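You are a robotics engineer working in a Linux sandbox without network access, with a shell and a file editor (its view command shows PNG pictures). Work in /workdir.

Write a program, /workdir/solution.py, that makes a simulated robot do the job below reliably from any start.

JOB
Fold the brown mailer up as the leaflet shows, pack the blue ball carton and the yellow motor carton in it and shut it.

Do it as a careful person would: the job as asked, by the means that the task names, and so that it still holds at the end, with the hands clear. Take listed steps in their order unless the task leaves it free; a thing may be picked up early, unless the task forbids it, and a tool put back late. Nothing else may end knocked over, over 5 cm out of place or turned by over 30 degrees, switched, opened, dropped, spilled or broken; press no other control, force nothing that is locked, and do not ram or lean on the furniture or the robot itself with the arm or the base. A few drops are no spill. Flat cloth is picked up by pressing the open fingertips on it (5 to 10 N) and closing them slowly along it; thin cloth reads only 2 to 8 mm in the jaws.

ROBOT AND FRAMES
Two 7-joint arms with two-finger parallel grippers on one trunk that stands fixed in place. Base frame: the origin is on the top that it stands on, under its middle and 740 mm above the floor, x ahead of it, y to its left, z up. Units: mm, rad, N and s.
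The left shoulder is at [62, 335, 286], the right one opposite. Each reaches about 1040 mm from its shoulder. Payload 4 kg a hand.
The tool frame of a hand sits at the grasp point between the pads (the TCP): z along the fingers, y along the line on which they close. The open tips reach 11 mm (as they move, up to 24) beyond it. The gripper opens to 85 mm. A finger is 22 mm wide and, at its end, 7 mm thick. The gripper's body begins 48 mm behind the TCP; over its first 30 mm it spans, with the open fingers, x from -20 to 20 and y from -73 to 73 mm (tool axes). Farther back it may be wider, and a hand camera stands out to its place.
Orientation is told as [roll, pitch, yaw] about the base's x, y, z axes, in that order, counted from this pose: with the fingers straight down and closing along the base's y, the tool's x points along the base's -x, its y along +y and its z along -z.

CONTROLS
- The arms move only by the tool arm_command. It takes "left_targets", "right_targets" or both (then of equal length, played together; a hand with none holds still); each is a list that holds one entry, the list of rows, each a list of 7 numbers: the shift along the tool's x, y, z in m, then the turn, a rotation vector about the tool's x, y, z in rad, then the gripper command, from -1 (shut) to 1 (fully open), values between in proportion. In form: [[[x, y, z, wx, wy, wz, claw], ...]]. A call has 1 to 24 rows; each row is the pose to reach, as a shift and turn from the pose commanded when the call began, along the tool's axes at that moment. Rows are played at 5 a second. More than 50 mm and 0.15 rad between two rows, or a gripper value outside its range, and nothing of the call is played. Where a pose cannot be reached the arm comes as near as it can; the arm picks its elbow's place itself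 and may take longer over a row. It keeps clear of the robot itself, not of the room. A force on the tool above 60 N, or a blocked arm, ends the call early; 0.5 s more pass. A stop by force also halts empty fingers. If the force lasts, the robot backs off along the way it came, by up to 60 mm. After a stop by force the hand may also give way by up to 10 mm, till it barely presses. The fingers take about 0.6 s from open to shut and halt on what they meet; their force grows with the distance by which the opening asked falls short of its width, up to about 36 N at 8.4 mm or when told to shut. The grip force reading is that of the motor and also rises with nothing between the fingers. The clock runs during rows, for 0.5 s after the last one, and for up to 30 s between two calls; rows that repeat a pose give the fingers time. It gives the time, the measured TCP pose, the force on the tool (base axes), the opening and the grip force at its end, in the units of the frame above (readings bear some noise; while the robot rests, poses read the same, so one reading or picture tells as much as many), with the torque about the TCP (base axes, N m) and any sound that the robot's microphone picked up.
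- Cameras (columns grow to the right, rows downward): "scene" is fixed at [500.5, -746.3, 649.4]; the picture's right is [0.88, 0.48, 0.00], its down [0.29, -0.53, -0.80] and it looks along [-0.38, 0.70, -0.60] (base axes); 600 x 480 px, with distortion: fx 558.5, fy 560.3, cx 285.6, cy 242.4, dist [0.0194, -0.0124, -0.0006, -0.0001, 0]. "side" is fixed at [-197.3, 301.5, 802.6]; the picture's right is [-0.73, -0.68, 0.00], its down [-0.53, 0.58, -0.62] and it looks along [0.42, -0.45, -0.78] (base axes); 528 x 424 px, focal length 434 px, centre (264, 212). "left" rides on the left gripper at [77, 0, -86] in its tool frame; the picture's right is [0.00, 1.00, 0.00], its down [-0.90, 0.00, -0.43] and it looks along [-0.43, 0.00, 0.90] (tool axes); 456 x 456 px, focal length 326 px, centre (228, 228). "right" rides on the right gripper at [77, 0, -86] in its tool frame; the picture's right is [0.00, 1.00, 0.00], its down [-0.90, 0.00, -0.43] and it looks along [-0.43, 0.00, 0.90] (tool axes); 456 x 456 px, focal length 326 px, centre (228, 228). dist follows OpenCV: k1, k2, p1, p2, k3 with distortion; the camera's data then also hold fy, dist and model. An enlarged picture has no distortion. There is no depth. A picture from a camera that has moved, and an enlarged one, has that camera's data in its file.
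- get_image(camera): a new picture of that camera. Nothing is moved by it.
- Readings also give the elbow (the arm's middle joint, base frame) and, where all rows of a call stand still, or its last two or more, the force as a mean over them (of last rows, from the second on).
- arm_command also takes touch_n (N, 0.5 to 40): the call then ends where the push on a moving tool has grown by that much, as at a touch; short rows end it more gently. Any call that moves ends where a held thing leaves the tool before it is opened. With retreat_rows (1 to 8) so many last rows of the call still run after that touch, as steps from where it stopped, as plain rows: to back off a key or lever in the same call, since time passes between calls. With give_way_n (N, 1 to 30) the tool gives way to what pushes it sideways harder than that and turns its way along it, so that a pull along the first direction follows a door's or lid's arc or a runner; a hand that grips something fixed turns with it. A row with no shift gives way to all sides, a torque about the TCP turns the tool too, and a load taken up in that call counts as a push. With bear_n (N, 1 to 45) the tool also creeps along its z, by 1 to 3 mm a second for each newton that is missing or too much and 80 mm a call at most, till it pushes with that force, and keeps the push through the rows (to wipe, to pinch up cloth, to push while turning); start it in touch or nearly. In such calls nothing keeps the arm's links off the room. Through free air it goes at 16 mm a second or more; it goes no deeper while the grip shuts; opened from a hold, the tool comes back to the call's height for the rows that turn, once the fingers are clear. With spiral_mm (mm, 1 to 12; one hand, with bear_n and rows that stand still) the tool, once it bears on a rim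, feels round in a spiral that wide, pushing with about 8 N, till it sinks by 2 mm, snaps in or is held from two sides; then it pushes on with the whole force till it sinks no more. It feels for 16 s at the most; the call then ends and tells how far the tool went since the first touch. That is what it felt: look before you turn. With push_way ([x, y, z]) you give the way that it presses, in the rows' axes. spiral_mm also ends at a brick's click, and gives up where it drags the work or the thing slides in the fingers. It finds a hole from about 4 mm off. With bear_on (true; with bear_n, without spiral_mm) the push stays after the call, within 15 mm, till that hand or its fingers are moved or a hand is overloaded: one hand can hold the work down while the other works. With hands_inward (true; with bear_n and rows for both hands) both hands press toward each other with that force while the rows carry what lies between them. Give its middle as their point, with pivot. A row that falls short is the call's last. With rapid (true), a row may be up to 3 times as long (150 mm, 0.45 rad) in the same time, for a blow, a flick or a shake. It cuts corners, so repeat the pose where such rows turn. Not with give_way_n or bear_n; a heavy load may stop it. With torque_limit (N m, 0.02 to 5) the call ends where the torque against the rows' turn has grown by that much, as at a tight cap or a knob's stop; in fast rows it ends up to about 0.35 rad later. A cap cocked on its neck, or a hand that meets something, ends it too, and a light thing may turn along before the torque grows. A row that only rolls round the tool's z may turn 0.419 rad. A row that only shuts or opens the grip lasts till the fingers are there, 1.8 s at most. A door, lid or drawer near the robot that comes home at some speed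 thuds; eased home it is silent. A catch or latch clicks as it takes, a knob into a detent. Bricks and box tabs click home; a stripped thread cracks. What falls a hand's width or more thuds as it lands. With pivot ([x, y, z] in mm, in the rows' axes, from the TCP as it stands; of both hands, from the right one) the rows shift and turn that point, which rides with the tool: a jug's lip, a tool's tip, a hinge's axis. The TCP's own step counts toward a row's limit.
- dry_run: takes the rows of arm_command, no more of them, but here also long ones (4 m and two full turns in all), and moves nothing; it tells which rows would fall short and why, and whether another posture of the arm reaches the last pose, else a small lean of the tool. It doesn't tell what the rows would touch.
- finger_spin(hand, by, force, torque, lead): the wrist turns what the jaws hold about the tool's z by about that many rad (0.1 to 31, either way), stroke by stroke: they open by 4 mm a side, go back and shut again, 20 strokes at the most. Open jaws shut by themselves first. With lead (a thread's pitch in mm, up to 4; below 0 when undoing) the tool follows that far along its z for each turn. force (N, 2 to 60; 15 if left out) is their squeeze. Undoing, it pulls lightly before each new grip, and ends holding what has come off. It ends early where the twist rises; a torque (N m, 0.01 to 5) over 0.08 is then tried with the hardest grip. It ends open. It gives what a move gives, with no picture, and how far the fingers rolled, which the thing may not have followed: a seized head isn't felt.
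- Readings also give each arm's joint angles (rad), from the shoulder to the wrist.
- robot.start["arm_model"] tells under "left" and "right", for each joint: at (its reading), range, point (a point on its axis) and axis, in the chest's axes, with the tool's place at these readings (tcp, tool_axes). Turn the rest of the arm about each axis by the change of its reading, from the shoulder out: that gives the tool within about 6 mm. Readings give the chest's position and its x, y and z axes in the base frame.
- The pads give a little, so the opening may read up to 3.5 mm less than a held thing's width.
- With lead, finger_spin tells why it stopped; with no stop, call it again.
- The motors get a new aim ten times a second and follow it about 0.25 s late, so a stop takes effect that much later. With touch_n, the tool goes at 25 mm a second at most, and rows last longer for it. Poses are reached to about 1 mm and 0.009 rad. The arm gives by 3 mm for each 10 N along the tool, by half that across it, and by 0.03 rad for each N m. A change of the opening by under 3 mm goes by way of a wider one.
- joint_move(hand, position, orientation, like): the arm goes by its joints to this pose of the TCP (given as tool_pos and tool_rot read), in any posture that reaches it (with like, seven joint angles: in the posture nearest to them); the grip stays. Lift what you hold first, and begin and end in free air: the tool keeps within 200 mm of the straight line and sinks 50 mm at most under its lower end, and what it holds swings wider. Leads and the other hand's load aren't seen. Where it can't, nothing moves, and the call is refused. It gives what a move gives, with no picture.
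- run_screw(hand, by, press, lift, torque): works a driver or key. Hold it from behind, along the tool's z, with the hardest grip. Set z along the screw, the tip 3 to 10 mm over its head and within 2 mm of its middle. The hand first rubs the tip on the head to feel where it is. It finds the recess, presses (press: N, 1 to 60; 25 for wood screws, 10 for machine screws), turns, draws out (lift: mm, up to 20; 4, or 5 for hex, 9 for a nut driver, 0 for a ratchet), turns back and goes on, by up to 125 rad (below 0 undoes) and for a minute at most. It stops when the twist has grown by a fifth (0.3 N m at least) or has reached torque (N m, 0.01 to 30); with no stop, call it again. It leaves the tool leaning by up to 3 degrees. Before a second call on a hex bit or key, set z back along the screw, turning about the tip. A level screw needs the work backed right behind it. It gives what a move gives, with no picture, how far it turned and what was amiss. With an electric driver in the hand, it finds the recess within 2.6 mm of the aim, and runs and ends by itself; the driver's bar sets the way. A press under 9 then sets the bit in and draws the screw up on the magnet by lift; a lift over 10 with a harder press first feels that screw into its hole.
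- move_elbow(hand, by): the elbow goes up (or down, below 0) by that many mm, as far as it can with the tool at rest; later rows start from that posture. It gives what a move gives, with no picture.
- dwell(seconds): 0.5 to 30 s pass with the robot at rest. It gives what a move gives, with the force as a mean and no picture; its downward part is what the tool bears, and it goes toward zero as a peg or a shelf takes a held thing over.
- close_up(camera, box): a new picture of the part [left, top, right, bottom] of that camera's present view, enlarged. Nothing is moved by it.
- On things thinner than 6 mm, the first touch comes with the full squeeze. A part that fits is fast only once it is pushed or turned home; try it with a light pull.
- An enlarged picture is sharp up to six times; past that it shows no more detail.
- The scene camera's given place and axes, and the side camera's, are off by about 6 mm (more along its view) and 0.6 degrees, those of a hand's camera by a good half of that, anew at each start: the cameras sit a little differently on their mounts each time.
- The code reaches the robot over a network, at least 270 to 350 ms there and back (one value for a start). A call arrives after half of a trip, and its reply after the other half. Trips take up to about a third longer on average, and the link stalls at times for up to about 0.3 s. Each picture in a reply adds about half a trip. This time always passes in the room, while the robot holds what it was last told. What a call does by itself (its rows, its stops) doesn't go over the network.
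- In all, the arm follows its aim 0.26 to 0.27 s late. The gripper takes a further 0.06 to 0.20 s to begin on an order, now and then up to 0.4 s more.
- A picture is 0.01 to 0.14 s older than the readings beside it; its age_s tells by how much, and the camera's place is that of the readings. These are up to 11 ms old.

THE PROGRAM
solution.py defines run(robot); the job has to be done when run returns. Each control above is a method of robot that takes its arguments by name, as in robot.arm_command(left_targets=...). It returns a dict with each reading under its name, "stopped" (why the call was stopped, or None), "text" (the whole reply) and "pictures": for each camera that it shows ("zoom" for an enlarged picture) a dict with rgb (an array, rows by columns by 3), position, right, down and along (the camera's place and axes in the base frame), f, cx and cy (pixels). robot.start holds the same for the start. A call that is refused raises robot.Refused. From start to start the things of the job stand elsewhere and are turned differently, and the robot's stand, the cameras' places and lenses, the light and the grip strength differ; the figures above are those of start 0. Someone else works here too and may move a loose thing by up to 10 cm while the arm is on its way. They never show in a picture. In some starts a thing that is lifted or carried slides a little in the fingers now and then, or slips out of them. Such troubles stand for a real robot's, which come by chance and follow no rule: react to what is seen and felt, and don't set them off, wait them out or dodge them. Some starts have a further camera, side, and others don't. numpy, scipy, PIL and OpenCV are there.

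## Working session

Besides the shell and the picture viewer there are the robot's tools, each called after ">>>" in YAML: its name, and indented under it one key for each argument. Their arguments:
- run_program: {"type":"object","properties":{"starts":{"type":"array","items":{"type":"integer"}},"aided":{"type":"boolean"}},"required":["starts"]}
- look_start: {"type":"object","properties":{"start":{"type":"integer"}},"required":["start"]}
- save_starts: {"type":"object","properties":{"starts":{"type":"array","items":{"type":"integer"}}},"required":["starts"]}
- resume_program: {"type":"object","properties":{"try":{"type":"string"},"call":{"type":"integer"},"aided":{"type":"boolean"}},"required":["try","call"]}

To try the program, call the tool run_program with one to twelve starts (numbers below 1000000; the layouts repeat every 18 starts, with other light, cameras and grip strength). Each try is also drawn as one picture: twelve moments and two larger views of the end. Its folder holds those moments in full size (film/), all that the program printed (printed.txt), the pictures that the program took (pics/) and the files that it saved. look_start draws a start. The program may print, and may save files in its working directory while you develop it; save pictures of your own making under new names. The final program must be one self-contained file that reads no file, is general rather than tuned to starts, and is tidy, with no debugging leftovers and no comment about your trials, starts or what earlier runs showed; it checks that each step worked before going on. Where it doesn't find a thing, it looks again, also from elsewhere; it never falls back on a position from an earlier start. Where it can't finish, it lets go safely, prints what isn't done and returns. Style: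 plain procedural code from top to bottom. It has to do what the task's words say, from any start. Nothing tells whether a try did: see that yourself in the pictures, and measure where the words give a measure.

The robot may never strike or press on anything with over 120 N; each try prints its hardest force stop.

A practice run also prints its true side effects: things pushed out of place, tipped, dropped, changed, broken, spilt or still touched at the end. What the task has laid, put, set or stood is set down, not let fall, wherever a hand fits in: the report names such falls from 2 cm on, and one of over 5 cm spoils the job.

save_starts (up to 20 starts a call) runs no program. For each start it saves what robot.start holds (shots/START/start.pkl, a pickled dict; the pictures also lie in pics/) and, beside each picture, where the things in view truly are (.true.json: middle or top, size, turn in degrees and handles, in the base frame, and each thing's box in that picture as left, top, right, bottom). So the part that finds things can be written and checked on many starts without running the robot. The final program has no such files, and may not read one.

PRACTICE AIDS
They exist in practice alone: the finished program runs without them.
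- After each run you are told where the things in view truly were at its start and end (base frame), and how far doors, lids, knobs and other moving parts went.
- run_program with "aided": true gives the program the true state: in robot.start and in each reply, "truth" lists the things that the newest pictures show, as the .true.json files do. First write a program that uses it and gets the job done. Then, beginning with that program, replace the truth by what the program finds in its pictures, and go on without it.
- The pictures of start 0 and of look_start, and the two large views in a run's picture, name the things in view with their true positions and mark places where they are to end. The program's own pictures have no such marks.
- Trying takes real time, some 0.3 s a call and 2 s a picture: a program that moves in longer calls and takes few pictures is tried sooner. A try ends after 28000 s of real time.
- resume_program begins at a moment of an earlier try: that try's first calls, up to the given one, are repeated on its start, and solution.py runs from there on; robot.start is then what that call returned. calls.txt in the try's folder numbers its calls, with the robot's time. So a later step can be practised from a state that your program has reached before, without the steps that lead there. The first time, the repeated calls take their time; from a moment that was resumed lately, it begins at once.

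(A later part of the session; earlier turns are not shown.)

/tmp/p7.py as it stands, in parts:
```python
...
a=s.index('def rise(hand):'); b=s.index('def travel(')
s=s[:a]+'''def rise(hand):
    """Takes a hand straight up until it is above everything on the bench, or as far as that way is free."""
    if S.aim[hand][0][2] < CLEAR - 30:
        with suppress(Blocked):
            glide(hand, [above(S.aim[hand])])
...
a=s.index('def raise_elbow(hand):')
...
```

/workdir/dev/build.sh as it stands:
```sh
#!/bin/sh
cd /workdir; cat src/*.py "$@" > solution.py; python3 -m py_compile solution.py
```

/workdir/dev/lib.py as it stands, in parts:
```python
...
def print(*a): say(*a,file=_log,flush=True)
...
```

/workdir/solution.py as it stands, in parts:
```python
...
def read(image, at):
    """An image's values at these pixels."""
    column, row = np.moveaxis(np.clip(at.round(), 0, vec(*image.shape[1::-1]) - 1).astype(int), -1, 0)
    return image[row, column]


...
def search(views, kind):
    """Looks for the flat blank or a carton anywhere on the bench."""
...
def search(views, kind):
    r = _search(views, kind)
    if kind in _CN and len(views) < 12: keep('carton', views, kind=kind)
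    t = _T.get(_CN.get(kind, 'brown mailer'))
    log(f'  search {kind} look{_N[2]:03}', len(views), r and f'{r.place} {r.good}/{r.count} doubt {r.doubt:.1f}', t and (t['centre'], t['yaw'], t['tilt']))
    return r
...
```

```bash
cd /workdir && sh dev/build.sh && awk 'length>120' solution.py | wc -l && python3 - <<'E'
import ast,re
src=open('solution.py').read()
t=ast.parse(src)
defs=[]
for n in t.body:
    if isinstance(n,(ast.FunctionDef,ast.ClassDef)): defs.append(n.name)
    elif isinstance(n,ast.Assign):
        for x in n.targets:
            for y in ast.walk(x):
                if isinstance(y,ast.Name): defs.append(y.id)
    elif isinstance(n,(ast.Import,ast.ImportFrom)):
        defs+= [(a.asname or a.name) for a in n.names]
import collections
print('dups',[k for k,v in collections.Counter(defs).items() if v>1])
print('unused',[d for d in defs if len(re.findall(r'\b'+re.escape(d)+r'\b',src))<2])
print([l for l in src.split('\n') if re.search(r'truth|open\(|pickle|trial|debug|layout',l)])
E
python3 -m pyflakes solution.py 2>&1 | head; md5sum solution.py
```

```text
0
dups []
unused ['run']
[]
python3.13: No module named pyflakes
c878c5e9567500956fffbefa4ec39739  solution.py
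```

>>> run_program:
  starts: [1038,1039,1040,1041,1042,1043,1044,1045,1046,1047,1048,1049]

```text
start 1038: the program ran to its end; ended at 1105 s after 501 calls; force stops 0; side effects: none; picture: runs/064_start1038/film.png
truly, at the start (base frame, mm): brown mailer middle [223.0, -202.0, 2.0], turned 99.0 degrees; blue ball carton middle [226.0, 159.0, 13.0], turned -128.0 degrees; brown mailer inside top [219.0, -202.0, 3.0], turned 99.0 degrees; yellow motor carton middle [290.0, 117.0, 14.0], turned -119.0 degrees; brown mailer left front ear middle [322.0, -302.0, 2.0], turned to -0.0 degrees (shut 90.0, open 0.0); brown mailer left inner wall middle [251.0, -391.0, 2.0], turned to -0.0 degrees (shut 90.0, open 0.0); brown mailer left wall top middle [246.0, -358.0, 2.0], turned to -0.0 degrees (shut 90.0, open 0.0); brown mailer front wall middle [306.0, -189.0, 2.0], turned to -0.0 degrees (shut 90.0, open 0.0); brown mailer left outer wall middle [241.0, -324.0, 2.0], turned to 0.0 degrees (shut 90.0, open 0.0); brown mailer left back ear middle [158.0, -326.0, 2.0], turned to 0.0 degrees (shut 90.0, open 0.0); brown mailer right front ear middle [288.0, -77.0, 2.0], turned to -0.0 degrees (shut 90.0, open 0.0); brown mailer back wall middle [139.0, -214.0, 2.0], turned to -0.0 degrees (shut 90.0, open 0.0); order tray middle [258.0, 138.0, 5.0], turned -124.0 degrees
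truly, at the end (base frame, mm): brown mailer middle [235.0, -458.0, 2.0], turned -6.0 degrees; brown mailer left wall top middle [145.0, -448.0, 63.0], turned to 88.5 degrees (shut 90.0, open 0.0); brown mailer left lid wing middle [158.0, -449.0, 38.0], turned to 100.8 degrees (shut 90.0, open 0.0); brown mailer left outer wall middle [142.0, -448.0, 32.0], turned to 89.5 degrees (shut 90.0, open 0.0); brown mailer left inner wall middle [149.0, -449.0, 33.0], turned to 90.8 degrees (shut 90.0, open 0.0); brown mailer front wall middle [229.0, -512.0, 32.0], turned to 89.1 degrees (shut 90.0, open 0.0); brown mailer lid middle [235.0, -457.0, 60.0], turned to 91.3 degrees (shut 90.0, open 0.0); brown mailer tuck flap middle [230.0, -509.0, 31.0], turned to 88.3 degrees (shut 90.0, open 0.0); order tray middle [258.0, 138.0, 5.0], turned -124.0 degrees; brown mailer right wall top middle [325.0, -467.0, 63.0], turned to 86.6 degrees (shut 90.0, open 0.0); brown mailer back wall middle [241.0, -404.0, 32.0], turned to 91.3 degrees (shut 90.0, open 0.0); brown mailer right inner wall middle [321.0, -466.0, 33.0], turned to 92.7 degrees (shut 90.0, open 0.0); brown mailer right outer wall middle [328.0, -467.0, 32.0], turned to 89.6 degrees (shut 90.0, open 0.0)
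truly, parts that move: brown mailer left front ear turns from 90 (shut) to 0 (open) degrees: -0 at the start, -14 to 148.4 on the way, 89.5 at the end; brown mailer left inner wall turns from 90 (shut) to 0 (open) degrees: -0 at the start, -0 to 109.6 on the way, 90.8 at the end; brown mailer left wall top turns from 90 (shut) to 0 (open) degrees: -0 at the start, -0 to 90.9 on the way, 88.5 at the end; brown mailer front wall turns from 90 (shut) to 0 (open) degrees: -0 at the start, -0 to 141.5 on the way, 89.1 at the end; brown mailer left outer wall turns from 90 (shut) to 0 (open) degrees: 0 at the start, -1.6 to 90.4 on the way, 89.5 at the end; brown mailer left back ear turns from 90 (shut) to 0 (open) degrees: 0 at the start, -55.5 to 152.2 on the way, 89.4 at the end; brown mailer right front ear turns from 90 (shut) to 0 (open) degrees: -0 at the start, -14 to 144.9 on the way, 89.5 at the end; brown mailer back wall turns from 90 (shut) to 0 (open) degrees: -0 at the start, -0.3 to 155.9 on the way, 91.3 at the end
Trying again, since the yellow carton is not in the fingers.
The mailer is folded, packed and shut.

start 1039: the program ran to its end; ended at 1048 s after 481 calls; force stops 0; side effects: none; picture: runs/064_start1039/film.png
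truly, at the start (base frame, mm): brown mailer middle [167.0, -169.0, 2.0], turned 42.0 degrees; blue ball carton middle [429.0, 180.0, 13.0], turned 121.0 degrees; brown mailer inside top [164.0, -166.0, 3.0], turned 42.0 degrees; yellow motor carton middle [367.0, 135.0, 14.0], turned 130.0 degrees; order tray middle [398.0, 158.0, 5.0], turned 126.0 degrees; brown mailer right inner wall middle [308.0, -40.0, 2.0], turned to -0.0 degrees (shut 90.0, open 0.0); brown mailer right wall top middle [283.0, -63.0, 2.0], turned to -0.0 degrees (shut 90.0, open 0.0); brown mailer right outer wall middle [258.0, -86.0, 2.0], turned to 0.0 degrees (shut 90.0, open 0.0); brown mailer right back ear middle [195.0, -31.0, 2.0], turned to 0.0 degrees (shut 90.0, open 0.0); brown mailer right front ear middle [307.0, -154.0, 2.0], turned to -0.0 degrees (shut 90.0, open 0.0); brown mailer right lid wing middle [131.0, 25.0, 2.0], turned to 0.0 degrees (shut 90.0, open 0.0); brown mailer front wall middle [223.0, -231.0, 2.0], turned to -0.0 degrees (shut 90.0, open 0.0)
truly, at the end (base frame, mm): brown mailer middle [197.0, -67.0, 2.0], turned -60.0 degrees; brown mailer right wall top middle [242.0, -145.0, 62.0], turned to 91.1 degrees (shut 90.0, open 0.0); order tray middle [398.0, 157.0, 5.0], turned 126.0 degrees; brown mailer right lid wing middle [237.0, -134.0, 38.0], turned to 99.8 degrees (shut 90.0, open 0.0); brown mailer right outer wall middle [244.0, -148.0, 32.0], turned to 89.5 degrees (shut 90.0, open 0.0); brown mailer right inner wall middle [240.0, -141.0, 32.0], turned to 88.2 degrees (shut 90.0, open 0.0); brown mailer lid middle [197.0, -67.0, 60.0], turned to 91.3 degrees (shut 90.0, open 0.0); brown mailer back wall middle [243.0, -40.0, 32.0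], turned to 91.3 degrees (shut 90.0, open 0.0); brown mailer left wall top middle [152.0, 12.0, 63.0], turned to 89.2 degrees (shut 90.0, open 0.0); brown mailer tuck flap middle [152.0, -92.0, 31.0], turned to 88.3 degrees (shut 90.0, open 0.0); brown mailer front wall middle [150.0, -94.0, 32.0], turned to 89.1 degrees (shut 90.0, open 0.0); brown mailer left inner wall middle [154.0, 8.0, 33.0], turned to 90.2 degrees (shut 90.0, open 0.0); brown mailer left outer wall middle [150.0, 14.0, 32.0], turned to 89.5 degrees (shut 90.0, open 0.0)
truly, parts that move: brown mailer right inner wall turns from 90 (shut) to 0 (open) degrees: -0 at the start, -0 to 110.1 on the way, 88.2 at the end; brown mailer right wall top turns from 90 (shut) to 0 (open) degrees: -0 at the start, -0 to 99 on the way, 91.1 at the end; brown mailer right outer wall turns from 90 (shut) to 0 (open) degrees: 0 at the start, 0 to 90.4 on the way, 89.5 at the end; brown mailer right back ear turns from 90 (shut) to 0 (open) degrees: 0 at the start, -70 to 152.5 on the way, 89.5 at the end; brown mailer right front ear turns from 90 (shut) to 0 (open) degrees: -0 at the start, -13.6 to 148.6 on the way, 89.5 at the end; brown mailer right lid wing turns from 90 (shut) to 0 (open) degrees: 0 at the start, 0 to 170.6 on the way, 99.8 at the end; brown mailer front wall turns from 90 (shut) to 0 (open) degrees: -0 at the start, -0 to 141.4 on the way, 89.1 at the end; brown mailer back wall turns from 90 (shut) to 0 (open) degrees: -0 at the start, -0.6 to 160 on the way, 91.3 at the end
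The mailer is folded, packed and shut.

start 1040: the program ran to its end; ended at 1088 s after 494 calls; force stops 0; side effects: none; picture: runs/064_start1040/film.png
truly, at the start (base frame, mm): brown mailer middle [218.0, -203.0, 2.0], turned 96.0 degrees; blue ball carton middle [115.0, 135.0, 13.0], turned -2.0 degrees; brown mailer inside top [214.0, -203.0, 3.0], turned 96.0 degrees; yellow motor carton middle [112.0, 211.0, 14.0], turned 7.0 degrees; brown mailer left front ear middle [312.0, -308.0, 2.0], turned to -0.0 degrees (shut 90.0, open 0.0); brown mailer front wall middle [302.0, -194.0, 2.0], turned to -0.0 degrees (shut 90.0, open 0.0); brown mailer left outer wall middle [231.0, -326.0, 2.0], turned to 0.0 degrees (shut 90.0, open 0.0); brown mailer left wall top middle [234.0, -360.0, 2.0], turned to -0.0 degrees (shut 90.0, open 0.0); brown mailer left inner wall middle [237.0, -393.0, 2.0], turned to -0.0 degrees (shut 90.0, open 0.0); brown mailer right front ear middle [290.0, -81.0, 2.0], turned to -0.0 degrees (shut 90.0, open 0.0); brown mailer left back ear middle [147.0, -324.0, 2.0], turned to 0.0 degrees (shut 90.0, open 0.0); brown mailer back wall middle [134.0, -211.0, 2.0], turned to -0.0 degrees (shut 90.0, open 0.0); brown mailer right outer wall middle [206.0, -79.0, 2.0], turned to 0.0 degrees (shut 90.0, open 0.0); brown mailer right wall top middle [203.0, -46.0, 2.0], turned to -0.0 degrees (shut 90.0, open 0.0)
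truly, at the end (base frame, mm): brown mailer left wall top middle [329.0, -161.0, 63.0], turned to 89.1 degrees (shut 90.0, open 0.0); brown mailer lid middle [239.0, -167.0, 60.0], turned to 91.3 degrees (shut 90.0, open 0.0); brown mailer back wall middle [242.0, -220.0, 32.0], turned to 91.3 degrees (shut 90.0, open 0.0); brown mailer left lid wing middle [317.0, -162.0, 38.0], turned to 99.3 degrees (shut 90.0, open 0.0); brown mailer left outer wall middle [332.0, -160.0, 32.0], turned to 89.5 degrees (shut 90.0, open 0.0); brown mailer left inner wall middle [325.0, -161.0, 33.0], turned to 90.3 degrees (shut 90.0, open 0.0); brown mailer right wall top middle [149.0, -173.0, 63.0], turned to 89.5 degrees (shut 90.0, open 0.0); brown mailer right lid wing middle [160.0, -173.0, 38.0], turned to 98.0 degrees (shut 90.0, open 0.0); brown mailer tuck flap middle [235.0, -116.0, 31.0], turned to 88.3 degrees (shut 90.0, open 0.0); brown mailer front wall middle [235.0, -112.0, 32.0], turned to 89.1 degrees (shut 90.0, open 0.0); brown mailer right inner wall middle [152.0, -173.0, 33.0], turned to 89.8 degrees (shut 90.0, open 0.0); brown mailer right outer wall middle [145.0, -173.0, 32.0], turned to 89.5 degrees (shut 90.0, open 0.0)
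truly, parts that move: brown mailer left front ear turns from 90 (shut) to 0 (open) degrees: -0 at the start, -13.7 to 147.7 on the way, 89.5 at the end; brown mailer front wall turns from 90 (shut) to 0 (open) degrees: -0 at the start, -0 to 141.5 on the way, 89.1 at the end; brown mailer left outer wall turns from 90 (shut) to 0 (open) degrees: 0 at the start, -1.9 to 90.4 on the way, 89.5 at the end; brown mailer left wall top turns from 90 (shut) to 0 (open) degrees: -0 at the start, -0 to 98.2 on the way, 89.1 at the end; brown mailer left inner wall turns from 90 (shut) to 0 (open) degrees: -0 at the start, -0 to 109.4 on the way, 90.3 at the end; brown mailer right front ear turns from 90 (shut) to 0 (open) degrees: -0 at the start, -13.7 to 143.6 on the way, 89.5 at the end; brown mailer left back ear turns from 90 (shut) to 0 (open) degrees: 0 at the start, -69.5 to 151.6 on the way, 89.5 at the end; brown mailer back wall turns from 90 (shut) to 0 (open) degrees: -0 at the start, -0.4 to 159.8 on the way, 91.3 at the end
The mailer is folded, packed and shut.

start 1041: the program ran to its end; ended at 1275 s after 570 calls; force stops 0; side effects: none; picture: runs/064_start1041/film.png
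truly, at the start (base frame, mm): brown mailer middle [48.0, -158.0, 2.0], turned -92.0 degrees; blue ball carton middle [262.0, -527.0, 13.0], turned 5.0 degrees; brown mailer inside top [52.0, -158.0, 3.0], turned -92.0 degrees; yellow motor carton middle [249.0, -452.0, 14.0], turned 14.0 degrees; mailer leaflet middle [454.0, -243.0, 133.0], turned -92.0 degrees; order tray middle [256.0, -490.0, 5.0], turned 10.0 degrees; brown mailer tuck flap middle [294.0, -167.0, 2.0], turned to -0.0 degrees (shut 90.0, open 0.0); brown mailer left lid wing middle [219.0, -60.0, 2.0], turned to 0.0 degrees (shut 90.0, open 0.0); brown mailer lid middle [215.0, -164.0, 2.0], turned to -0.0 degrees (shut 90.0, open 0.0)
truly, at the end (base frame, mm): mailer leaflet middle [454.0, -243.0, 133.0], turned -92.0 degrees; brown mailer right wall top middle [398.0, 58.0, 62.0], turned to 92.7 degrees (shut 90.0, open 0.0); brown mailer left wall top middle [308.0, 214.0, 63.0], turned to 89.4 degrees (shut 90.0, open 0.0); brown mailer right outer wall middle [400.0, 55.0, 32.0], turned to 89.6 degrees (shut 90.0, open 0.0); brown mailer right lid wing middle [394.0, 66.0, 38.0], turned to 93.1 degrees (shut 90.0, open 0.0); brown mailer right inner wall middle [396.0, 61.0, 32.0], turned to 86.6 degrees (shut 90.0, open 0.0); brown mailer back wall middle [399.0, 163.0, 32.0], turned to 91.3 degrees (shut 90.0, open 0.0); brown mailer lid middle [353.0, 136.0, 60.0], turned to 91.3 degrees (shut 90.0, open 0.0); brown mailer left lid wing middle [314.0, 204.0, 38.0], turned to 98.3 degrees (shut 90.0, open 0.0); brown mailer left inner wall middle [309.0, 211.0, 33.0], turned to 90.0 degrees (shut 90.0, open 0.0); brown mailer left outer wall middle [306.0, 217.0, 32.0], turned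 to 89.5 degrees (shut 90.0, open 0.0); brown mailer front wall middle [306.0, 109.0, 32.0], turned to 89.1 degrees (shut 90.0, open 0.0); brown mailer tuck flap middle [308.0, 110.0, 31.0], turned to 88.3 degrees (shut 90.0, open 0.0)
truly, parts that move: brown mailer tuck flap turns from 90 (shut) to 0 (open) degrees: -0 at the start, -0.3 to 116 on the way, 88.3 at the end; brown mailer left lid wing turns from 90 (shut) to 0 (open) degrees: 0 at the start, 0 to 167.7 on the way, 98.3 at the end; brown mailer lid turns from 90 (shut) to 0 (open) degrees: -0 at the start, -4.9 to 91.3 on the way, 91.3 at the end; brown mailer back wall turns from 90 (shut) to 0 (open) degrees: -0 at the start, -0 to 159.8 on the way, 91.3 at the end; brown mailer left back ear turns from 90 (shut) to 0 (open) degrees: 0 at the start, -69 to 152.4 on the way, 89.5 at the end; brown mailer right back ear turns from 90 (shut) to 0 (open) degrees: 0 at the start, -69 to 153.7 on the way, 89.5 at the end; brown mailer left outer wall turns from 90 (shut) to 0 (open) degrees: 0 at the start, -0.1 to 90.4 on the way, 89.5 at the end; brown mailer right outer wall turns from 90 (shut) to 0 (open) degrees: 0 at the start, 0 to 90.5 on the way, 89.6 at the end
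The mailer is folded, packed and shut.

start 1042: the program ran to its end; ended at 1049 s after 468 calls; force stops 0; side effects: none; picture: runs/064_start1042/film.png
truly, at the start (base frame, mm): brown mailer middle [273.0, -153.0, 2.0], turned 77.0 degrees; blue ball carton middle [226.0, 251.0, 13.0], turned -78.0 degrees; brown mailer inside top [269.0, -152.0, 3.0], turned 77.0 degrees; yellow motor carton middle [299.0, 273.0, 14.0], turned -68.0 degrees; brown mailer front wall middle [355.0, -172.0, 2.0], turned to -0.0 degrees (shut 90.0, open 0.0); brown mailer right front ear middle [380.0, -61.0, 2.0], turned to -0.0 degrees (shut 90.0, open 0.0); brown mailer left front ear middle [329.0, -283.0, 2.0], turned to -0.0 degrees (shut 90.0, open 0.0); brown mailer right outer wall middle [301.0, -32.0, 2.0], turned to 0.0 degrees (shut 90.0, open 0.0); brown mailer right wall top middle [309.0, 1.0, 2.0], turned to -0.0 degrees (shut 90.0, open 0.0); brown mailer right inner wall middle [316.0, 33.0, 2.0], turned to -0.0 degrees (shut 90.0, open 0.0); brown mailer left outer wall middle [245.0, -274.0, 2.0], turned to 0.0 degrees (shut 90.0, open 0.0); brown mailer back wall middle [191.0, -134.0, 2.0], turned to -0.0 degrees (shut 90.0, open 0.0); brown mailer right back ear middle [218.0, -24.0, 2.0], turned to 0.0 degrees (shut 90.0, open 0.0); order tray middle [262.0, 262.0, 5.0], turned -73.0 degrees; brown mailer left wall top middle [238.0, -307.0, 2.0], turned to -0.0 degrees (shut 90.0, open 0.0); brown mailer left inner wall middle [230.0, -339.0, 2.0], turned to -0.0 degrees (shut 90.0, open 0.0)
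truly, at the end (base frame, mm): brown mailer middle [287.0, -366.0, 2.0], turned 8.0 degrees; brown mailer left wall top middle [198.0, -379.0, 62.0], turned to 93.5 degrees (shut 90.0, open 0.0); brown mailer front wall middle [295.0, -420.0, 32.0], turned to 89.1 degrees (shut 90.0, open 0.0); brown mailer tuck flap middle [294.0, -417.0, 31.0], turned to 88.3 degrees (shut 90.0, open 0.0); brown mailer lid middle [287.0, -365.0, 60.0], turned to 91.3 degrees (shut 90.0, open 0.0); brown mailer left outer wall middle [194.0, -379.0, 32.0], turned to 89.6 degrees (shut 90.0, open 0.0); brown mailer left inner wall middle [201.0, -378.0, 32.0], turned to 85.8 degrees (shut 90.0, open 0.0); order tray middle [262.0, 262.0, 5.0], turned -73.0 degrees; brown mailer right wall top middle [376.0, -352.0, 63.0], turned to 89.7 degrees (shut 90.0, open 0.0); brown mailer back wall middle [279.0, -313.0, 32.0], turned to 91.3 degrees (shut 90.0, open 0.0); brown mailer right inner wall middle [372.0, -353.0, 33.0], turned to 89.6 degrees (shut 90.0, open 0.0); brown mailer right outer wall middle [379.0, -352.0, 32.0], turned to 89.5 degrees (shut 90.0, open 0.0)
truly, parts that move: brown mailer front wall turns from 90 (shut) to 0 (open) degrees: -0 at the start, -0 to 140.1 on the way, 89.1 at the end; brown mailer right front ear turns from 90 (shut) to 0 (open) degrees: -0 at the start, -10.8 to 140.9 on the way, 89.5 at the end; brown mailer left front ear turns from 90 (shut) to 0 (open) degrees: -0 at the start, -10.8 to 148.3 on the way, 89.5 at the end; brown mailer right outer wall turns from 90 (shut) to 0 (open) degrees: 0 at the start, -0.2 to 90.4 on the way, 89.5 at the end; brown mailer right wall top turns from 90 (shut) to 0 (open) degrees: -0 at the start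, -0 to 98 on the way, 89.7 at the end; brown mailer right inner wall turns from 90 (shut) to 0 (open) degrees: -0 at the start, -0 to 109.2 on the way, 89.6 at the end; brown mailer left outer wall turns from 90 (shut) to 0 (open) degrees: 0 at the start, -2.1 to 90.4 on the way, 89.6 at the end; brown mailer back wall turns from 90 (shut) to 0 (open) degrees: -0 at the start, -0.5 to 161.7 on the way, 91.3 at the end
Trying again, since the left arm was stopped on its way (stopped (left hand): the arm was blocked (upper arm on something outside); the commanded pose is now the measured one).
The mailer is folded, packed and shut.

start 1043: the program ran to its end; ended at 1109 s after 509 calls; force stops 0; side effects: none; picture: runs/064_start1043/film.png
truly, at the start (base frame, mm): brown mailer middle [297.0, -142.0, 2.0], turned 73.0 degrees; blue ball carton middle [191.0, 200.0, 13.0], turned -11.0 degrees; brown mailer inside top [293.0, -141.0, 3.0], turned 73.0 degrees; brown mailer front wall middle [377.0, -167.0, 2.0], turned to -0.0 degrees (shut 90.0, open 0.0); brown mailer right front ear middle [410.0, -58.0, 2.0], turned to -0.0 degrees (shut 90.0, open 0.0); brown mailer left front ear middle [343.0, -275.0, 2.0], turned to -0.0 degrees (shut 90.0, open 0.0); brown mailer right outer wall middle [334.0, -24.0, 2.0], turned to 0.0 degrees (shut 90.0, open 0.0); brown mailer left outer wall middle [260.0, -261.0, 2.0], turned to 0.0 degrees (shut 90.0, open 0.0); brown mailer right wall top middle [344.0, 9.0, 2.0], turned to -0.0 degrees (shut 90.0, open 0.0); brown mailer right inner wall middle [353.0, 40.0, 2.0], turned to -0.0 degrees (shut 90.0, open 0.0); brown mailer left wall top middle [250.0, -293.0, 2.0], turned to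 -0.0 degrees (shut 90.0, open 0.0); brown mailer back wall middle [216.0, -117.0, 2.0], turned to -0.0 degrees (shut 90.0, open 0.0); brown mailer right back ear middle [251.0, -9.0, 2.0], turned to 0.0 degrees (shut 90.0, open 0.0); brown mailer left inner wall middle [241.0, -325.0, 2.0], turned to -0.0 degrees (shut 90.0, open 0.0); brown mailer left back ear middle [184.0, -226.0, 2.0], turned to 0.0 degrees (shut 90.0, open 0.0); order tray middle [195.0, 237.0, 5.0], turned -6.0 degrees
truly, at the end (base frame, mm): brown mailer middle [314.0, -138.0, 2.0], turned -92.0 degrees; brown mailer right wall top middle [312.0, -228.0, 62.0], turned to 93.7 degrees (shut 90.0, open 0.0); brown mailer left wall top middle [317.0, -48.0, 63.0], turned to 90.2 degrees (shut 90.0, open 0.0); brown mailer right lid wing middle [313.0, -217.0, 38.0], turned to 96.9 degrees (shut 90.0, open 0.0); brown mailer right outer wall middle [311.0, -232.0, 32.0], turned to 89.6 degrees (shut 90.0, open 0.0); brown mailer left outer wall middle [317.0, -45.0, 32.0], turned to 89.5 degrees (shut 90.0, open 0.0); brown mailer right inner wall middle [312.0, -224.0, 32.0], turned to 85.7 degrees (shut 90.0, open 0.0); brown mailer left inner wall middle [317.0, -52.0, 33.0], turned to 89.2 degrees (shut 90.0, open 0.0); brown mailer lid middle [315.0, -138.0, 60.0], turned to 91.3 degrees (shut 90.0, open 0.0); brown mailer back wall middle [368.0, -140.0, 32.0], turned to 91.3 degrees (shut 90.0, open 0.0); order tray middle [195.0, 237.0, 5.0], turned -6.0 degrees; brown mailer tuck flap middle [263.0, -136.0, 31.0], turned to 88.3 degrees (shut 90.0, open 0.0); brown mailer front wall middle [260.0, -136.0, 32.0], turned to 89.1 degrees (shut 90.0, open 0.0)
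truly, parts that move: brown mailer front wall turns from 90 (shut) to 0 (open) degrees: -0 at the start, -0 to 141.8 on the way, 89.1 at the end; brown mailer right front ear turns from 90 (shut) to 0 (open) degrees: -0 at the start, -14.3 to 146.1 on the way, 89.5 at the end; brown mailer left front ear turns from 90 (shut) to 0 (open) degrees: -0 at the start, -14.3 to 145.5 on the way, 89.5 at the end; brown mailer right outer wall turns from 90 (shut) to 0 (open) degrees: 0 at the start, -0.2 to 90.4 on the way, 89.6 at the end; brown mailer left outer wall turns from 90 (shut) to 0 (open) degrees: 0 at the start, -0.1 to 90.5 on the way, 89.5 at the end; brown mailer right wall top turns from 90 (shut) to 0 (open) degrees: -0 at the start, -0 to 98.8 on the way, 93.7 at the end; brown mailer right inner wall turns from 90 (shut) to 0 (open) degrees: -0 at the start, -0 to 109.1 on the way, 85.7 at the end; brown mailer left wall top turns from 90 (shut) to 0 (open) degrees: -0 at the start, -0 to 98.7 on the way, 90.2 at the end
Trying again, since the carton has slipped out of the fingers.
The mailer is folded, packed and shut.

start 1044: the program ran to its end; ended at 1061 s after 479 calls; force stops 0; side effects: none; picture: runs/064_start1044/film.png
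truly, at the start (base frame, mm): brown mailer middle [229.0, -193.0, 2.0], turned 63.0 degrees; blue ball carton middle [104.0, 119.0, 13.0], turned 3.0 degrees; brown mailer inside top [225.0, -191.0, 3.0], turned 63.0 degrees; yellow motor carton middle [94.0, 195.0, 14.0], turned 12.0 degrees; brown mailer right inner wall middle [316.0, -23.0, 2.0], turned to -0.0 degrees (shut 90.0, open 0.0); brown mailer right wall top middle [301.0, -53.0, 2.0], turned to -0.0 degrees (shut 90.0, open 0.0); brown mailer right outer wall middle [286.0, -83.0, 2.0], turned to 0.0 degrees (shut 90.0, open 0.0); brown mailer right front ear middle [355.0, -130.0, 2.0], turned to -0.0 degrees (shut 90.0, open 0.0); brown mailer right back ear middle [207.0, -54.0, 2.0], turned to 0.0 degrees (shut 90.0, open 0.0); brown mailer left front ear middle [251.0, -332.0, 2.0], turned to -0.0 degrees (shut 90.0, open 0.0); brown mailer front wall middle [304.0, -232.0, 2.0], turned to -0.0 degrees (shut 90.0, open 0.0); brown mailer right lid wing middle [127.0, -24.0, 2.0], turned to 0.0 degrees (shut 90.0, open 0.0); order tray middle [99.0, 157.0, 5.0], turned 7.0 degrees
truly, at the end (base frame, mm): brown mailer left wall top middle [325.0, -170.0, 63.0], turned to 89.0 degrees (shut 90.0, open 0.0); brown mailer back wall middle [240.0, -231.0, 32.0], turned to 91.3 degrees (shut 90.0, open 0.0); brown mailer lid middle [235.0, -178.0, 60.0], turned to 91.3 degrees (shut 90.0, open 0.0); brown mailer left lid wing middle [313.0, -172.0, 38.0], turned to 99.2 degrees (shut 90.0, open 0.0); brown mailer left inner wall middle [321.0, -170.0, 33.0], turned to 90.3 degrees (shut 90.0, open 0.0); brown mailer left outer wall middle [328.0, -170.0, 32.0], turned to 89.5 degrees (shut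 90.0, open 0.0); brown mailer right wall top middle [145.0, -186.0, 63.0], turned to 89.4 degrees (shut 90.0, open 0.0); brown mailer right inner wall middle [149.0, -186.0, 33.0], turned to 89.9 degrees (shut 90.0, open 0.0); brown mailer right outer wall middle [142.0, -187.0, 32.0], turned to 89.5 degrees (shut 90.0, open 0.0); brown mailer tuck flap middle [230.0, -127.0, 31.0], turned to 88.3 degrees (shut 90.0, open 0.0); brown mailer front wall middle [230.0, -124.0, 32.0], turned to 89.1 degrees (shut 90.0, open 0.0)
truly, parts that move: brown mailer right inner wall turns from 90 (shut) to 0 (open) degrees: -0 at the start, -0 to 109 on the way, 89.9 at the end; brown mailer right wall top turns from 90 (shut) to 0 (open) degrees: -0 at the start, -0 to 98.5 on the way, 89.4 at the end; brown mailer right outer wall turns from 90 (shut) to 0 (open) degrees: 0 at the start, -0.2 to 90.4 on the way, 89.5 at the end; brown mailer right front ear turns from 90 (shut) to 0 (open) degrees: -0 at the start, -13.6 to 143.6 on the way, 89.5 at the end; brown mailer right back ear turns from 90 (shut) to 0 (open) degrees: 0 at the start, -63.1 to 152.4 on the way, 89.5 at the end; brown mailer left front ear turns from 90 (shut) to 0 (open) degrees: -0 at the start, -13.6 to 149.8 on the way, 89.5 at the end; brown mailer front wall turns from 90 (shut) to 0 (open) degrees: -0 at the start, -0 to 141.4 on the way, 89.1 at the end; brown mailer right lid wing turns from 90 (shut) to 0 (open) degrees: 0 at the start, 0 to 166.3 on the way, 97.2 at the end
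The mailer is folded, packed and shut.

start 1045: the program ran to its end; ended at 1185 s after 547 calls; force stops 0; side effects: none; picture: runs/064_start1045/film.png
truly, at the start (base frame, mm): brown mailer middle [246.0, -104.0, 2.0], turned 81.0 degrees; blue ball carton middle [267.0, 330.0, 13.0], turned 109.0 degrees; brown mailer inside top [242.0, -104.0, 3.0], turned 81.0 degrees; yellow motor carton middle [197.0, 299.0, 14.0], turned 119.0 degrees; brown mailer front wall middle [329.0, -117.0, 2.0], turned to -0.0 degrees (shut 90.0, open 0.0); brown mailer right front ear middle [345.0, -5.0, 2.0], turned to -0.0 degrees (shut 90.0, open 0.0); brown mailer left front ear middle [311.0, -229.0, 2.0], turned to -0.0 degrees (shut 90.0, open 0.0); brown mailer right outer wall middle [265.0, 18.0, 2.0], turned to 0.0 degrees (shut 90.0, open 0.0); order tray middle [232.0, 315.0, 5.0], turned 114.0 degrees; brown mailer right wall top middle [270.0, 52.0, 2.0], turned to -0.0 degrees (shut 90.0, open 0.0); brown mailer right inner wall middle [275.0, 85.0, 2.0], turned to -0.0 degrees (shut 90.0, open 0.0); brown mailer left outer wall middle [227.0, -227.0, 2.0], turned to 0.0 degrees (shut 90.0, open 0.0); brown mailer left wall top middle [222.0, -260.0, 2.0], turned to -0.0 degrees (shut 90.0, open 0.0); brown mailer back wall middle [162.0, -91.0, 2.0], turned to -0.0 degrees (shut 90.0, open 0.0); brown mailer right back ear middle [181.0, 21.0, 2.0], turned to 0.0 degrees (shut 90.0, open 0.0); brown mailer left inner wall middle [217.0, -293.0, 2.0], turned to -0.0 degrees (shut 90.0, open 0.0)
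truly, at the end (base frame, mm): brown mailer left wall top middle [312.0, -182.0, 63.0], turned to 90.5 degrees (shut 90.0, open 0.0); brown mailer left lid wing middle [301.0, -183.0, 38.0], turned to 98.3 degrees (shut 90.0, open 0.0); brown mailer left outer wall middle [315.0, -183.0, 32.0], turned to 89.5 degrees (shut 90.0, open 0.0); brown mailer left inner wall middle [308.0, -182.0, 33.0], turned to 88.9 degrees (shut 90.0, open 0.0); brown mailer lid middle [222.0, -177.0, 60.0], turned to 91.3 degrees (shut 90.0, open 0.0); brown mailer back wall middle [219.0, -230.0, 32.0], turned to 91.3 degrees (shut 90.0, open 0.0); brown mailer right wall top middle [132.0, -171.0, 62.0], turned to 92.3 degrees (shut 90.0, open 0.0); brown mailer tuck flap middle [225.0, -125.0, 31.0], turned to 88.3 degrees (shut 90.0, open 0.0); brown mailer front wall middle [226.0, -122.0, 32.0], turned to 89.1 degrees (shut 90.0, open 0.0); brown mailer right inner wall middle [136.0, -171.0, 32.0], turned to 87.0 degrees (shut 90.0, open 0.0); brown mailer right outer wall middle [129.0, -170.0, 32.0], turned to 89.6 degrees (shut 90.0, open 0.0); order tray middle [232.0, 315.0, 5.0], turned 114.0 degrees
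truly, parts that move: brown mailer front wall turns from 90 (shut) to 0 (open) degrees: -0 at the start, -0 to 141.2 on the way, 89.1 at the end; brown mailer right front ear turns from 90 (shut) to 0 (open) degrees: -0 at the start, -13 to 145.1 on the way, 89.5 at the end; brown mailer left front ear turns from 90 (shut) to 0 (open) degrees: -0 at the start, -13 to 145.7 on the way, 89.5 at the end; brown mailer right outer wall turns from 90 (shut) to 0 (open) degrees: 0 at the start, 0 to 90.4 on the way, 89.6 at the end; brown mailer right wall top turns from 90 (shut) to 0 (open) degrees: -0 at the start, -0 to 98.1 on the way, 92.3 at the end; brown mailer right inner wall turns from 90 (shut) to 0 (open) degrees: -0 at the start, -0 to 109.2 on the way, 87 at the end; brown mailer left outer wall turns from 90 (shut) to 0 (open) degrees: 0 at the start, -0.1 to 90.4 on the way, 89.5 at the end; brown mailer left wall top turns from 90 (shut) to 0 (open) degrees: -0 at the start, -0 to 98.9 on the way, 90.5 at the end
Trying again, since the carton has slipped out of the fingers.
Trying again, since the carton has slipped out of the fingers.
Trying again, since the yellow carton is not in the fingers.
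The mailer is folded, packed and shut.

start 1046: the program ran to its end; ended at 1043 s after 495 calls; force stops 0; side effects: none; picture: runs/064_start1046/film.png
truly, at the start (base frame, mm): brown mailer middle [248.0, 201.0, 2.0], turned 85.0 degrees; blue ball carton middle [136.0, 632.0, 13.0], turned 135.0 degrees; brown mailer inside top [244.0, 201.0, 3.0], turned 85.0 degrees; yellow motor carton middle [87.0, 574.0, 14.0], turned 145.0 degrees; brown mailer left front ear middle [321.0, 80.0, 2.0], turned to -0.0 degrees (shut 90.0, open 0.0); brown mailer left outer wall middle [237.0, 77.0, 2.0], turned to 0.0 degrees (shut 90.0, open 0.0); brown mailer left wall top middle [234.0, 44.0, 2.0], turned to -0.0 degrees (shut 90.0, open 0.0); brown mailer front wall middle [332.0, 193.0, 2.0], turned to -0.0 degrees (shut 90.0, open 0.0); brown mailer left inner wall middle [232.0, 10.0, 2.0], turned to -0.0 degrees (shut 90.0, open 0.0); order tray middle [111.0, 603.0, 5.0], turned 140.0 degrees; brown mailer left back ear middle [156.0, 95.0, 2.0], turned to 0.0 degrees (shut 90.0, open 0.0); brown mailer right front ear middle [341.0, 307.0, 2.0], turned to -0.0 degrees (shut 90.0, open 0.0); brown mailer back wall middle [164.0, 208.0, 2.0], turned to -0.0 degrees (shut 90.0, open 0.0); brown mailer right outer wall middle [259.0, 324.0, 2.0], turned to 0.0 degrees (shut 90.0, open 0.0); brown mailer left lid wing middle [72.0, 112.0, 2.0], turned to 0.0 degrees (shut 90.0, open 0.0); brown mailer right wall top middle [262.0, 358.0, 2.0], turned to -0.0 degrees (shut 90.0, open 0.0)
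truly, at the end (base frame, mm): brown mailer back wall middle [259.0, -232.0, 32.0], turned to 91.3 degrees (shut 90.0, open 0.0); brown mailer lid middle [236.0, -184.0, 60.0], turned to 91.3 degrees (shut 90.0, open 0.0); brown mailer left wall top middle [317.0, -145.0, 63.0], turned to 86.8 degrees (shut 90.0, open 0.0); brown mailer right wall top middle [155.0, -223.0, 63.0], turned to 87.5 degrees (shut 90.0, open 0.0); brown mailer left lid wing middle [309.0, -150.0, 38.0], turned to 94.1 degrees (shut 90.0, open 0.0); brown mailer left inner wall middle [314.0, -146.0, 33.0], turned to 92.5 degrees (shut 90.0, open 0.0); brown mailer left outer wall middle [320.0, -143.0, 32.0], turned to 89.6 degrees (shut 90.0, open 0.0); brown mailer right inner wall middle [158.0, -221.0, 33.0], turned to 91.8 degrees (shut 90.0, open 0.0); brown mailer right outer wall middle [152.0, -224.0, 32.0], turned to 89.5 degrees (shut 90.0, open 0.0); brown mailer tuck flap middle [214.0, -137.0, 31.0], turned to 88.3 degrees (shut 90.0, open 0.0); brown mailer front wall middle [212.0, -135.0, 32.0], turned to 89.1 degrees (shut 90.0, open 0.0)
truly, parts that move: brown mailer left front ear turns from 90 (shut) to 0 (open) degrees: -0 at the start, -15.9 to 143.5 on the way, 89.5 at the end; brown mailer left outer wall turns from 90 (shut) to 0 (open) degrees: 0 at the start, 0 to 90.4 on the way, 89.6 at the end; brown mailer left wall top turns from 90 (shut) to 0 (open) degrees: -0 at the start, -0 to 98.1 on the way, 86.8 at the end; brown mailer front wall turns from 90 (shut) to 0 (open) degrees: -0 at the start, -0 to 142.2 on the way, 89.1 at the end; brown mailer left inner wall turns from 90 (shut) to 0 (open) degrees: -0 at the start, -0 to 108.3 on the way,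 92.5 at the end; brown mailer left back ear turns from 90 (shut) to 0 (open) degrees: 0 at the start, -54.4 to 152.4 on the way, 89.4 at the end; brown mailer right front ear turns from 90 (shut) to 0 (open) degrees: -0 at the start, -15.9 to 142.3 on the way, 89.5 at the end; brown mailer back wall turns from 90 (shut) to 0 (open) degrees: -0 at the start, -0.4 to 155.6 on the way, 91.3 at the end
The mailer is folded, packed and shut.

start 1047: the program ran to its end; ended at 1015 s after 488 calls; force stops 0; side effects: none; picture: runs/064_start1047/film.png
truly, at the start (base frame, mm): brown mailer middle [236.0, -146.0, 2.0], turned 106.0 degrees; blue ball carton middle [243.0, 179.0, 13.0], turned -34.0 degrees; brown mailer inside top [232.0, -147.0, 3.0], turned 106.0 degrees; yellow motor carton middle [279.0, 245.0, 14.0], turned -24.0 degrees; brown mailer left front ear middle [348.0, -231.0, 2.0], turned to -0.0 degrees (shut 90.0, open 0.0); brown mailer front wall middle [317.0, -122.0, 2.0], turned to -0.0 degrees (shut 90.0, open 0.0); order tray middle [261.0, 212.0, 5.0], turned -29.0 degrees; brown mailer left outer wall middle [271.0, -265.0, 2.0], turned to 0.0 degrees (shut 90.0, open 0.0); brown mailer right front ear middle [284.0, -13.0, 2.0], turned to -0.0 degrees (shut 90.0, open 0.0); brown mailer left wall top middle [281.0, -297.0, 2.0], turned to -0.0 degrees (shut 90.0, open 0.0); brown mailer left inner wall middle [290.0, -329.0, 2.0], turned to -0.0 degrees (shut 90.0, open 0.0); brown mailer right outer wall middle [201.0, -27.0, 2.0], turned to 0.0 degrees (shut 90.0, open 0.0); brown mailer left back ear middle [189.0, -278.0, 2.0], turned to 0.0 degrees (shut 90.0, open 0.0); brown mailer back wall middle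 [155.0, -170.0, 2.0], turned to -0.0 degrees (shut 90.0, open 0.0); brown mailer right wall top middle [192.0, 6.0, 2.0], turned to -0.0 degrees (shut 90.0, open 0.0); brown mailer right inner wall middle [182.0, 37.0, 2.0], turned to -0.0 degrees (shut 90.0, open 0.0)
truly, at the end (base frame, mm): brown mailer middle [248.0, -170.0, 2.0], turned -177.0 degrees; brown mailer left wall top middle [338.0, -166.0, 62.0], turned to 92.8 degrees (shut 90.0, open 0.0); brown mailer back wall middle [250.0, -223.0, 32.0], turned to 91.3 degrees (shut 90.0, open 0.0); brown mailer lid middle [248.0, -170.0, 60.0], turned to 91.3 degrees (shut 90.0, open 0.0); order tray middle [261.0, 212.0, 5.0], turned -29.0 degrees; brown mailer left lid wing middle [326.0, -167.0, 38.0], turned to 100.2 degrees (shut 90.0, open 0.0); brown mailer left outer wall middle [341.0, -166.0, 32.0], turned to 89.6 degrees (shut 90.0, open 0.0); brown mailer left inner wall middle [334.0, -166.0, 32.0], turned to 86.6 degrees (shut 90.0, open 0.0); brown mailer right wall top middle [158.0, -174.0, 62.0], turned to 91.7 degrees (shut 90.0, open 0.0); brown mailer right lid wing middle [168.0, -174.0, 38.0], turned to 95.5 degrees (shut 90.0, open 0.0); brown mailer front wall middle [245.0, -115.0, 32.0], turned to 89.1 degrees (shut 90.0, open 0.0); brown mailer tuck flap middle [245.0, -118.0, 31.0], turned to 88.3 degrees (shut 90.0, open 0.0); brown mailer right inner wall middle [161.0, -174.0, 32.0], turned to 87.6 degrees (shut 90.0, open 0.0); brown mailer right outer wall middle [154.0, -174.0, 32.0], turned to 89.6 degrees (shut 90.0, open 0.0)
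truly, parts that move: brown mailer left front ear turns from 90 (shut) to 0 (open) degrees: -0 at the start, -16.1 to 146.9 on the way, 89.5 at the end; brown mailer front wall turns from 90 (shut) to 0 (open) degrees: -0 at the start, -0 to 142.3 on the way, 89.1 at the end; brown mailer left outer wall turns from 90 (shut) to 0 (open) degrees: 0 at the start, -2 to 90.4 on the way, 89.6 at the end; brown mailer right front ear turns from 90 (shut) to 0 (open) degrees: -0 at the start, -16.1 to 146.4 on the way, 89.5 at the end; brown mailer left wall top turns from 90 (shut) to 0 (open) degrees: -0 at the start, -0 to 99 on the way, 92.8 at the end; brown mailer left inner wall turns from 90 (shut) to 0 (open) degrees: -0 at the start, -0 to 107.7 on the way, 86.6 at the end; brown mailer right outer wall turns from 90 (shut) to 0 (open) degrees: 0 at the start, -0.2 to 90.4 on the way, 89.6 at the end; brown mailer left back ear turns from 90 (shut) to 0 (open) degrees: 0 at the start, -60.9 to 152.4 on the way, 89.5 at the end
The mailer is folded, packed and shut.

start 1048: the program ran to its end; ended at 987 s after 454 calls; force stops 0; side effects: none; picture: runs/064_start1048/film.png
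truly, at the start (base frame, mm): brown mailer middle [223.0, -61.0, 2.0], turned 72.0 degrees; blue ball carton middle [403.0, 282.0, 13.0], turned -122.0 degrees; brown mailer inside top [220.0, -60.0, 3.0], turned 72.0 degrees; yellow motor carton middle [471.0, 247.0, 14.0], turned -112.0 degrees; order tray middle [437.0, 265.0, 5.0], turned -117.0 degrees; brown mailer right front ear middle [337.0, 21.0, 2.0], turned to -0.0 degrees (shut 90.0, open 0.0); brown mailer front wall middle [303.0, -87.0, 2.0], turned to -0.0 degrees (shut 90.0, open 0.0); brown mailer right outer wall middle [261.0, 57.0, 2.0], turned to 0.0 degrees (shut 90.0, open 0.0); brown mailer right wall top middle [272.0, 89.0, 2.0], turned to -0.0 degrees (shut 90.0, open 0.0); brown mailer right inner wall middle [282.0, 120.0, 2.0], turned to -0.0 degrees (shut 90.0, open 0.0); brown mailer left front ear middle [268.0, -195.0, 2.0], turned to -0.0 degrees (shut 90.0, open 0.0); brown mailer right back ear middle [179.0, 72.0, 2.0], turned to 0.0 degrees (shut 90.0, open 0.0); brown mailer left outer wall middle [185.0, -180.0, 2.0], turned to 0.0 degrees (shut 90.0, open 0.0); brown mailer back wall middle [143.0, -36.0, 2.0], turned to -0.0 degrees (shut 90.0, open 0.0); brown mailer left wall top middle [175.0, -212.0, 2.0], turned to -0.0 degrees (shut 90.0, open 0.0); brown mailer left inner wall middle [165.0, -243.0, 2.0], turned to -0.0 degrees (shut 90.0, open 0.0)
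truly, at the end (base frame, mm): brown mailer middle [345.0, 10.0, 2.0], turned 161.0 degrees; order tray middle [437.0, 265.0, 5.0], turned -117.0 degrees; brown mailer front wall middle [362.0, 62.0, 32.0], turned to 89.1 degrees (shut 90.0, open 0.0); brown mailer tuck flap middle [361.0, 59.0, 31.0], turned to 88.3 degrees (shut 90.0, open 0.0); brown mailer left wall top middle [430.0, -19.0, 63.0], turned to 87.3 degrees (shut 90.0, open 0.0); brown mailer lid middle [345.0, 10.0, 60.0], turned to 91.3 degrees (shut 90.0, open 0.0); brown mailer back wall middle [328.0, -40.0, 32.0], turned to 91.3 degrees (shut 90.0, open 0.0); brown mailer left lid wing middle [420.0, -17.0, 38.0], turned to 96.2 degrees (shut 90.0, open 0.0); brown mailer right wall top middle [259.0, 39.0, 63.0], turned to 90.4 degrees (shut 90.0, open 0.0); brown mailer left inner wall middle [427.0, -18.0, 33.0], turned to 92.1 degrees (shut 90.0, open 0.0); brown mailer left outer wall middle [433.0, -20.0, 32.0], turned to 89.5 degrees (shut 90.0, open 0.0); brown mailer right lid wing middle [269.0, 35.0, 38.0], turned to 95.1 degrees (shut 90.0, open 0.0); brown mailer right inner wall middle [263.0, 38.0, 33.0], turned to 88.9 degrees (shut 90.0, open 0.0); brown mailer right outer wall middle [256.0, 40.0, 32.0], turned to 89.5 degrees (shut 90.0, open 0.0)
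truly, parts that move: brown mailer right front ear turns from 90 (shut) to 0 (open) degrees: -0 at the start, -16.5 to 143.2 on the way, 89.5 at the end; brown mailer front wall turns from 90 (shut) to 0 (open) degrees: -0 at the start, -0 to 142.4 on the way, 89.1 at the end; brown mailer right outer wall turns from 90 (shut) to 0 (open) degrees: 0 at the start, 0 to 90.4 on the way, 89.5 at the end; brown mailer right wall top turns from 90 (shut) to 0 (open) degrees: -0 at the start, -0 to 99.1 on the way, 90.4 at the end; brown mailer right inner wall turns from 90 (shut) to 0 (open) degrees: -0 at the start, -0 to 109.1 on the way, 88.9 at the end; brown mailer left front ear turns from 90 (shut) to 0 (open) degrees: -0 at the start, -16.5 to 149.2 on the way, 89.5 at the end; brown mailer right back ear turns from 90 (shut) to 0 (open) degrees: 0 at the start, -68.4 to 153.2 on the way, 89.5 at the end; brown mailer left outer wall turns from 90 (shut) to 0 (open) degrees: 0 at the start, -0.1 to 90.4 on the way, 89.5 at the end
The mailer is folded, packed and shut.

start 1049: the program ran to its end; ended at 1007 s after 491 calls; force stops 0; side effects: none; picture: runs/064_start1049/film.png
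truly, at the start (base frame, mm): brown mailer middle [230.0, 211.0, 2.0], turned 99.0 degrees; blue ball carton middle [182.0, 597.0, 13.0], turned 117.0 degrees; brown mailer inside top [226.0, 211.0, 3.0], turned 99.0 degrees; yellow motor carton middle [118.0, 557.0, 14.0], turned 126.0 degrees; brown mailer left front ear middle [330.0, 112.0, 2.0], turned to -0.0 degrees (shut 90.0, open 0.0); brown mailer left inner wall middle [261.0, 23.0, 2.0], turned to -0.0 degrees (shut 90.0, open 0.0); brown mailer left wall top middle [255.0, 55.0, 2.0], turned to -0.0 degrees (shut 90.0, open 0.0); brown mailer left outer wall middle [250.0, 89.0, 2.0], turned to 0.0 degrees (shut 90.0, open 0.0); order tray middle [150.0, 577.0, 5.0], turned 122.0 degrees; brown mailer front wall middle [313.0, 225.0, 2.0], turned to -0.0 degrees (shut 90.0, open 0.0); brown mailer left back ear middle [166.0, 86.0, 2.0], turned to 0.0 degrees (shut 90.0, open 0.0); brown mailer back wall middle [146.0, 198.0, 2.0], turned to -0.0 degrees (shut 90.0, open 0.0); brown mailer left lid wing middle [81.0, 81.0, 2.0], turned to 0.0 degrees (shut 90.0, open 0.0); brown mailer right inner wall middle [199.0, 400.0, 2.0], turned to -0.0 degrees (shut 90.0, open 0.0); brown mailer right front ear middle [293.0, 337.0, 2.0], turned to -0.0 degrees (shut 90.0, open 0.0)
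truly, at the end (base frame, mm): brown mailer middle [239.0, 185.0, 2.0], turned 8.0 degrees; brown mailer right wall top middle [328.0, 198.0, 63.0], turned to 88.5 degrees (shut 90.0, open 0.0); brown mailer right lid wing middle [317.0, 197.0, 38.0], turned to 97.2 degrees (shut 90.0, open 0.0); brown mailer back wall middle [231.0, 238.0, 32.0], turned to 91.3 degrees (shut 90.0, open 0.0); brown mailer right outer wall middle [331.0, 198.0, 32.0], turned to 89.5 degrees (shut 90.0, open 0.0); brown mailer right inner wall middle [324.0, 197.0, 33.0], turned to 90.8 degrees (shut 90.0, open 0.0); brown mailer lid middle [239.0, 185.0, 60.0], turned to 91.3 degrees (shut 90.0, open 0.0); brown mailer left wall top middle [149.0, 172.0, 63.0], turned to 90.7 degrees (shut 90.0, open 0.0); brown mailer tuck flap middle [246.0, 134.0, 31.0], turned to 88.3 degrees (shut 90.0, open 0.0); brown mailer front wall middle [246.0, 131.0, 32.0], turned to 89.1 degrees (shut 90.0, open 0.0); order tray middle [150.0, 577.0, 5.0], turned 122.0 degrees; brown mailer left inner wall middle [153.0, 173.0, 32.0], turned to 88.6 degrees (shut 90.0, open 0.0); brown mailer left outer wall middle [146.0, 172.0, 32.0], turned to 89.5 degrees (shut 90.0, open 0.0)
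truly, parts that move: brown mailer left front ear turns from 90 (shut) to 0 (open) degrees: -0 at the start, -13.2 to 146.1 on the way, 89.5 at the end; brown mailer left inner wall turns from 90 (shut) to 0 (open) degrees: -0 at the start, -0 to 106.6 on the way, 88.6 at the end; brown mailer left wall top turns from 90 (shut) to 0 (open) degrees: -0 at the start, -0 to 98.8 on the way, 90.7 at the end; brown mailer left outer wall turns from 90 (shut) to 0 (open) degrees: 0 at the start, -0.2 to 90.4 on the way, 89.5 at the end; brown mailer front wall turns from 90 (shut) to 0 (open) degrees: -0 at the start, -0 to 141.2 on the way, 89.1 at the end; brown mailer left back ear turns from 90 (shut) to 0 (open) degrees: 0 at the start, -71.5 to 149.1 on the way, 89.5 at the end; brown mailer back wall turns from 90 (shut) to 0 (open) degrees: -0 at the start, -0.3 to 160.5 on the way, 91.3 at the end; brown mailer left lid wing turns from 90 (shut) to 0 (open) degrees: 0 at the start, 0 to 166.8 on the way, 97.7 at the end
The mailer is folded, packed and shut.
```

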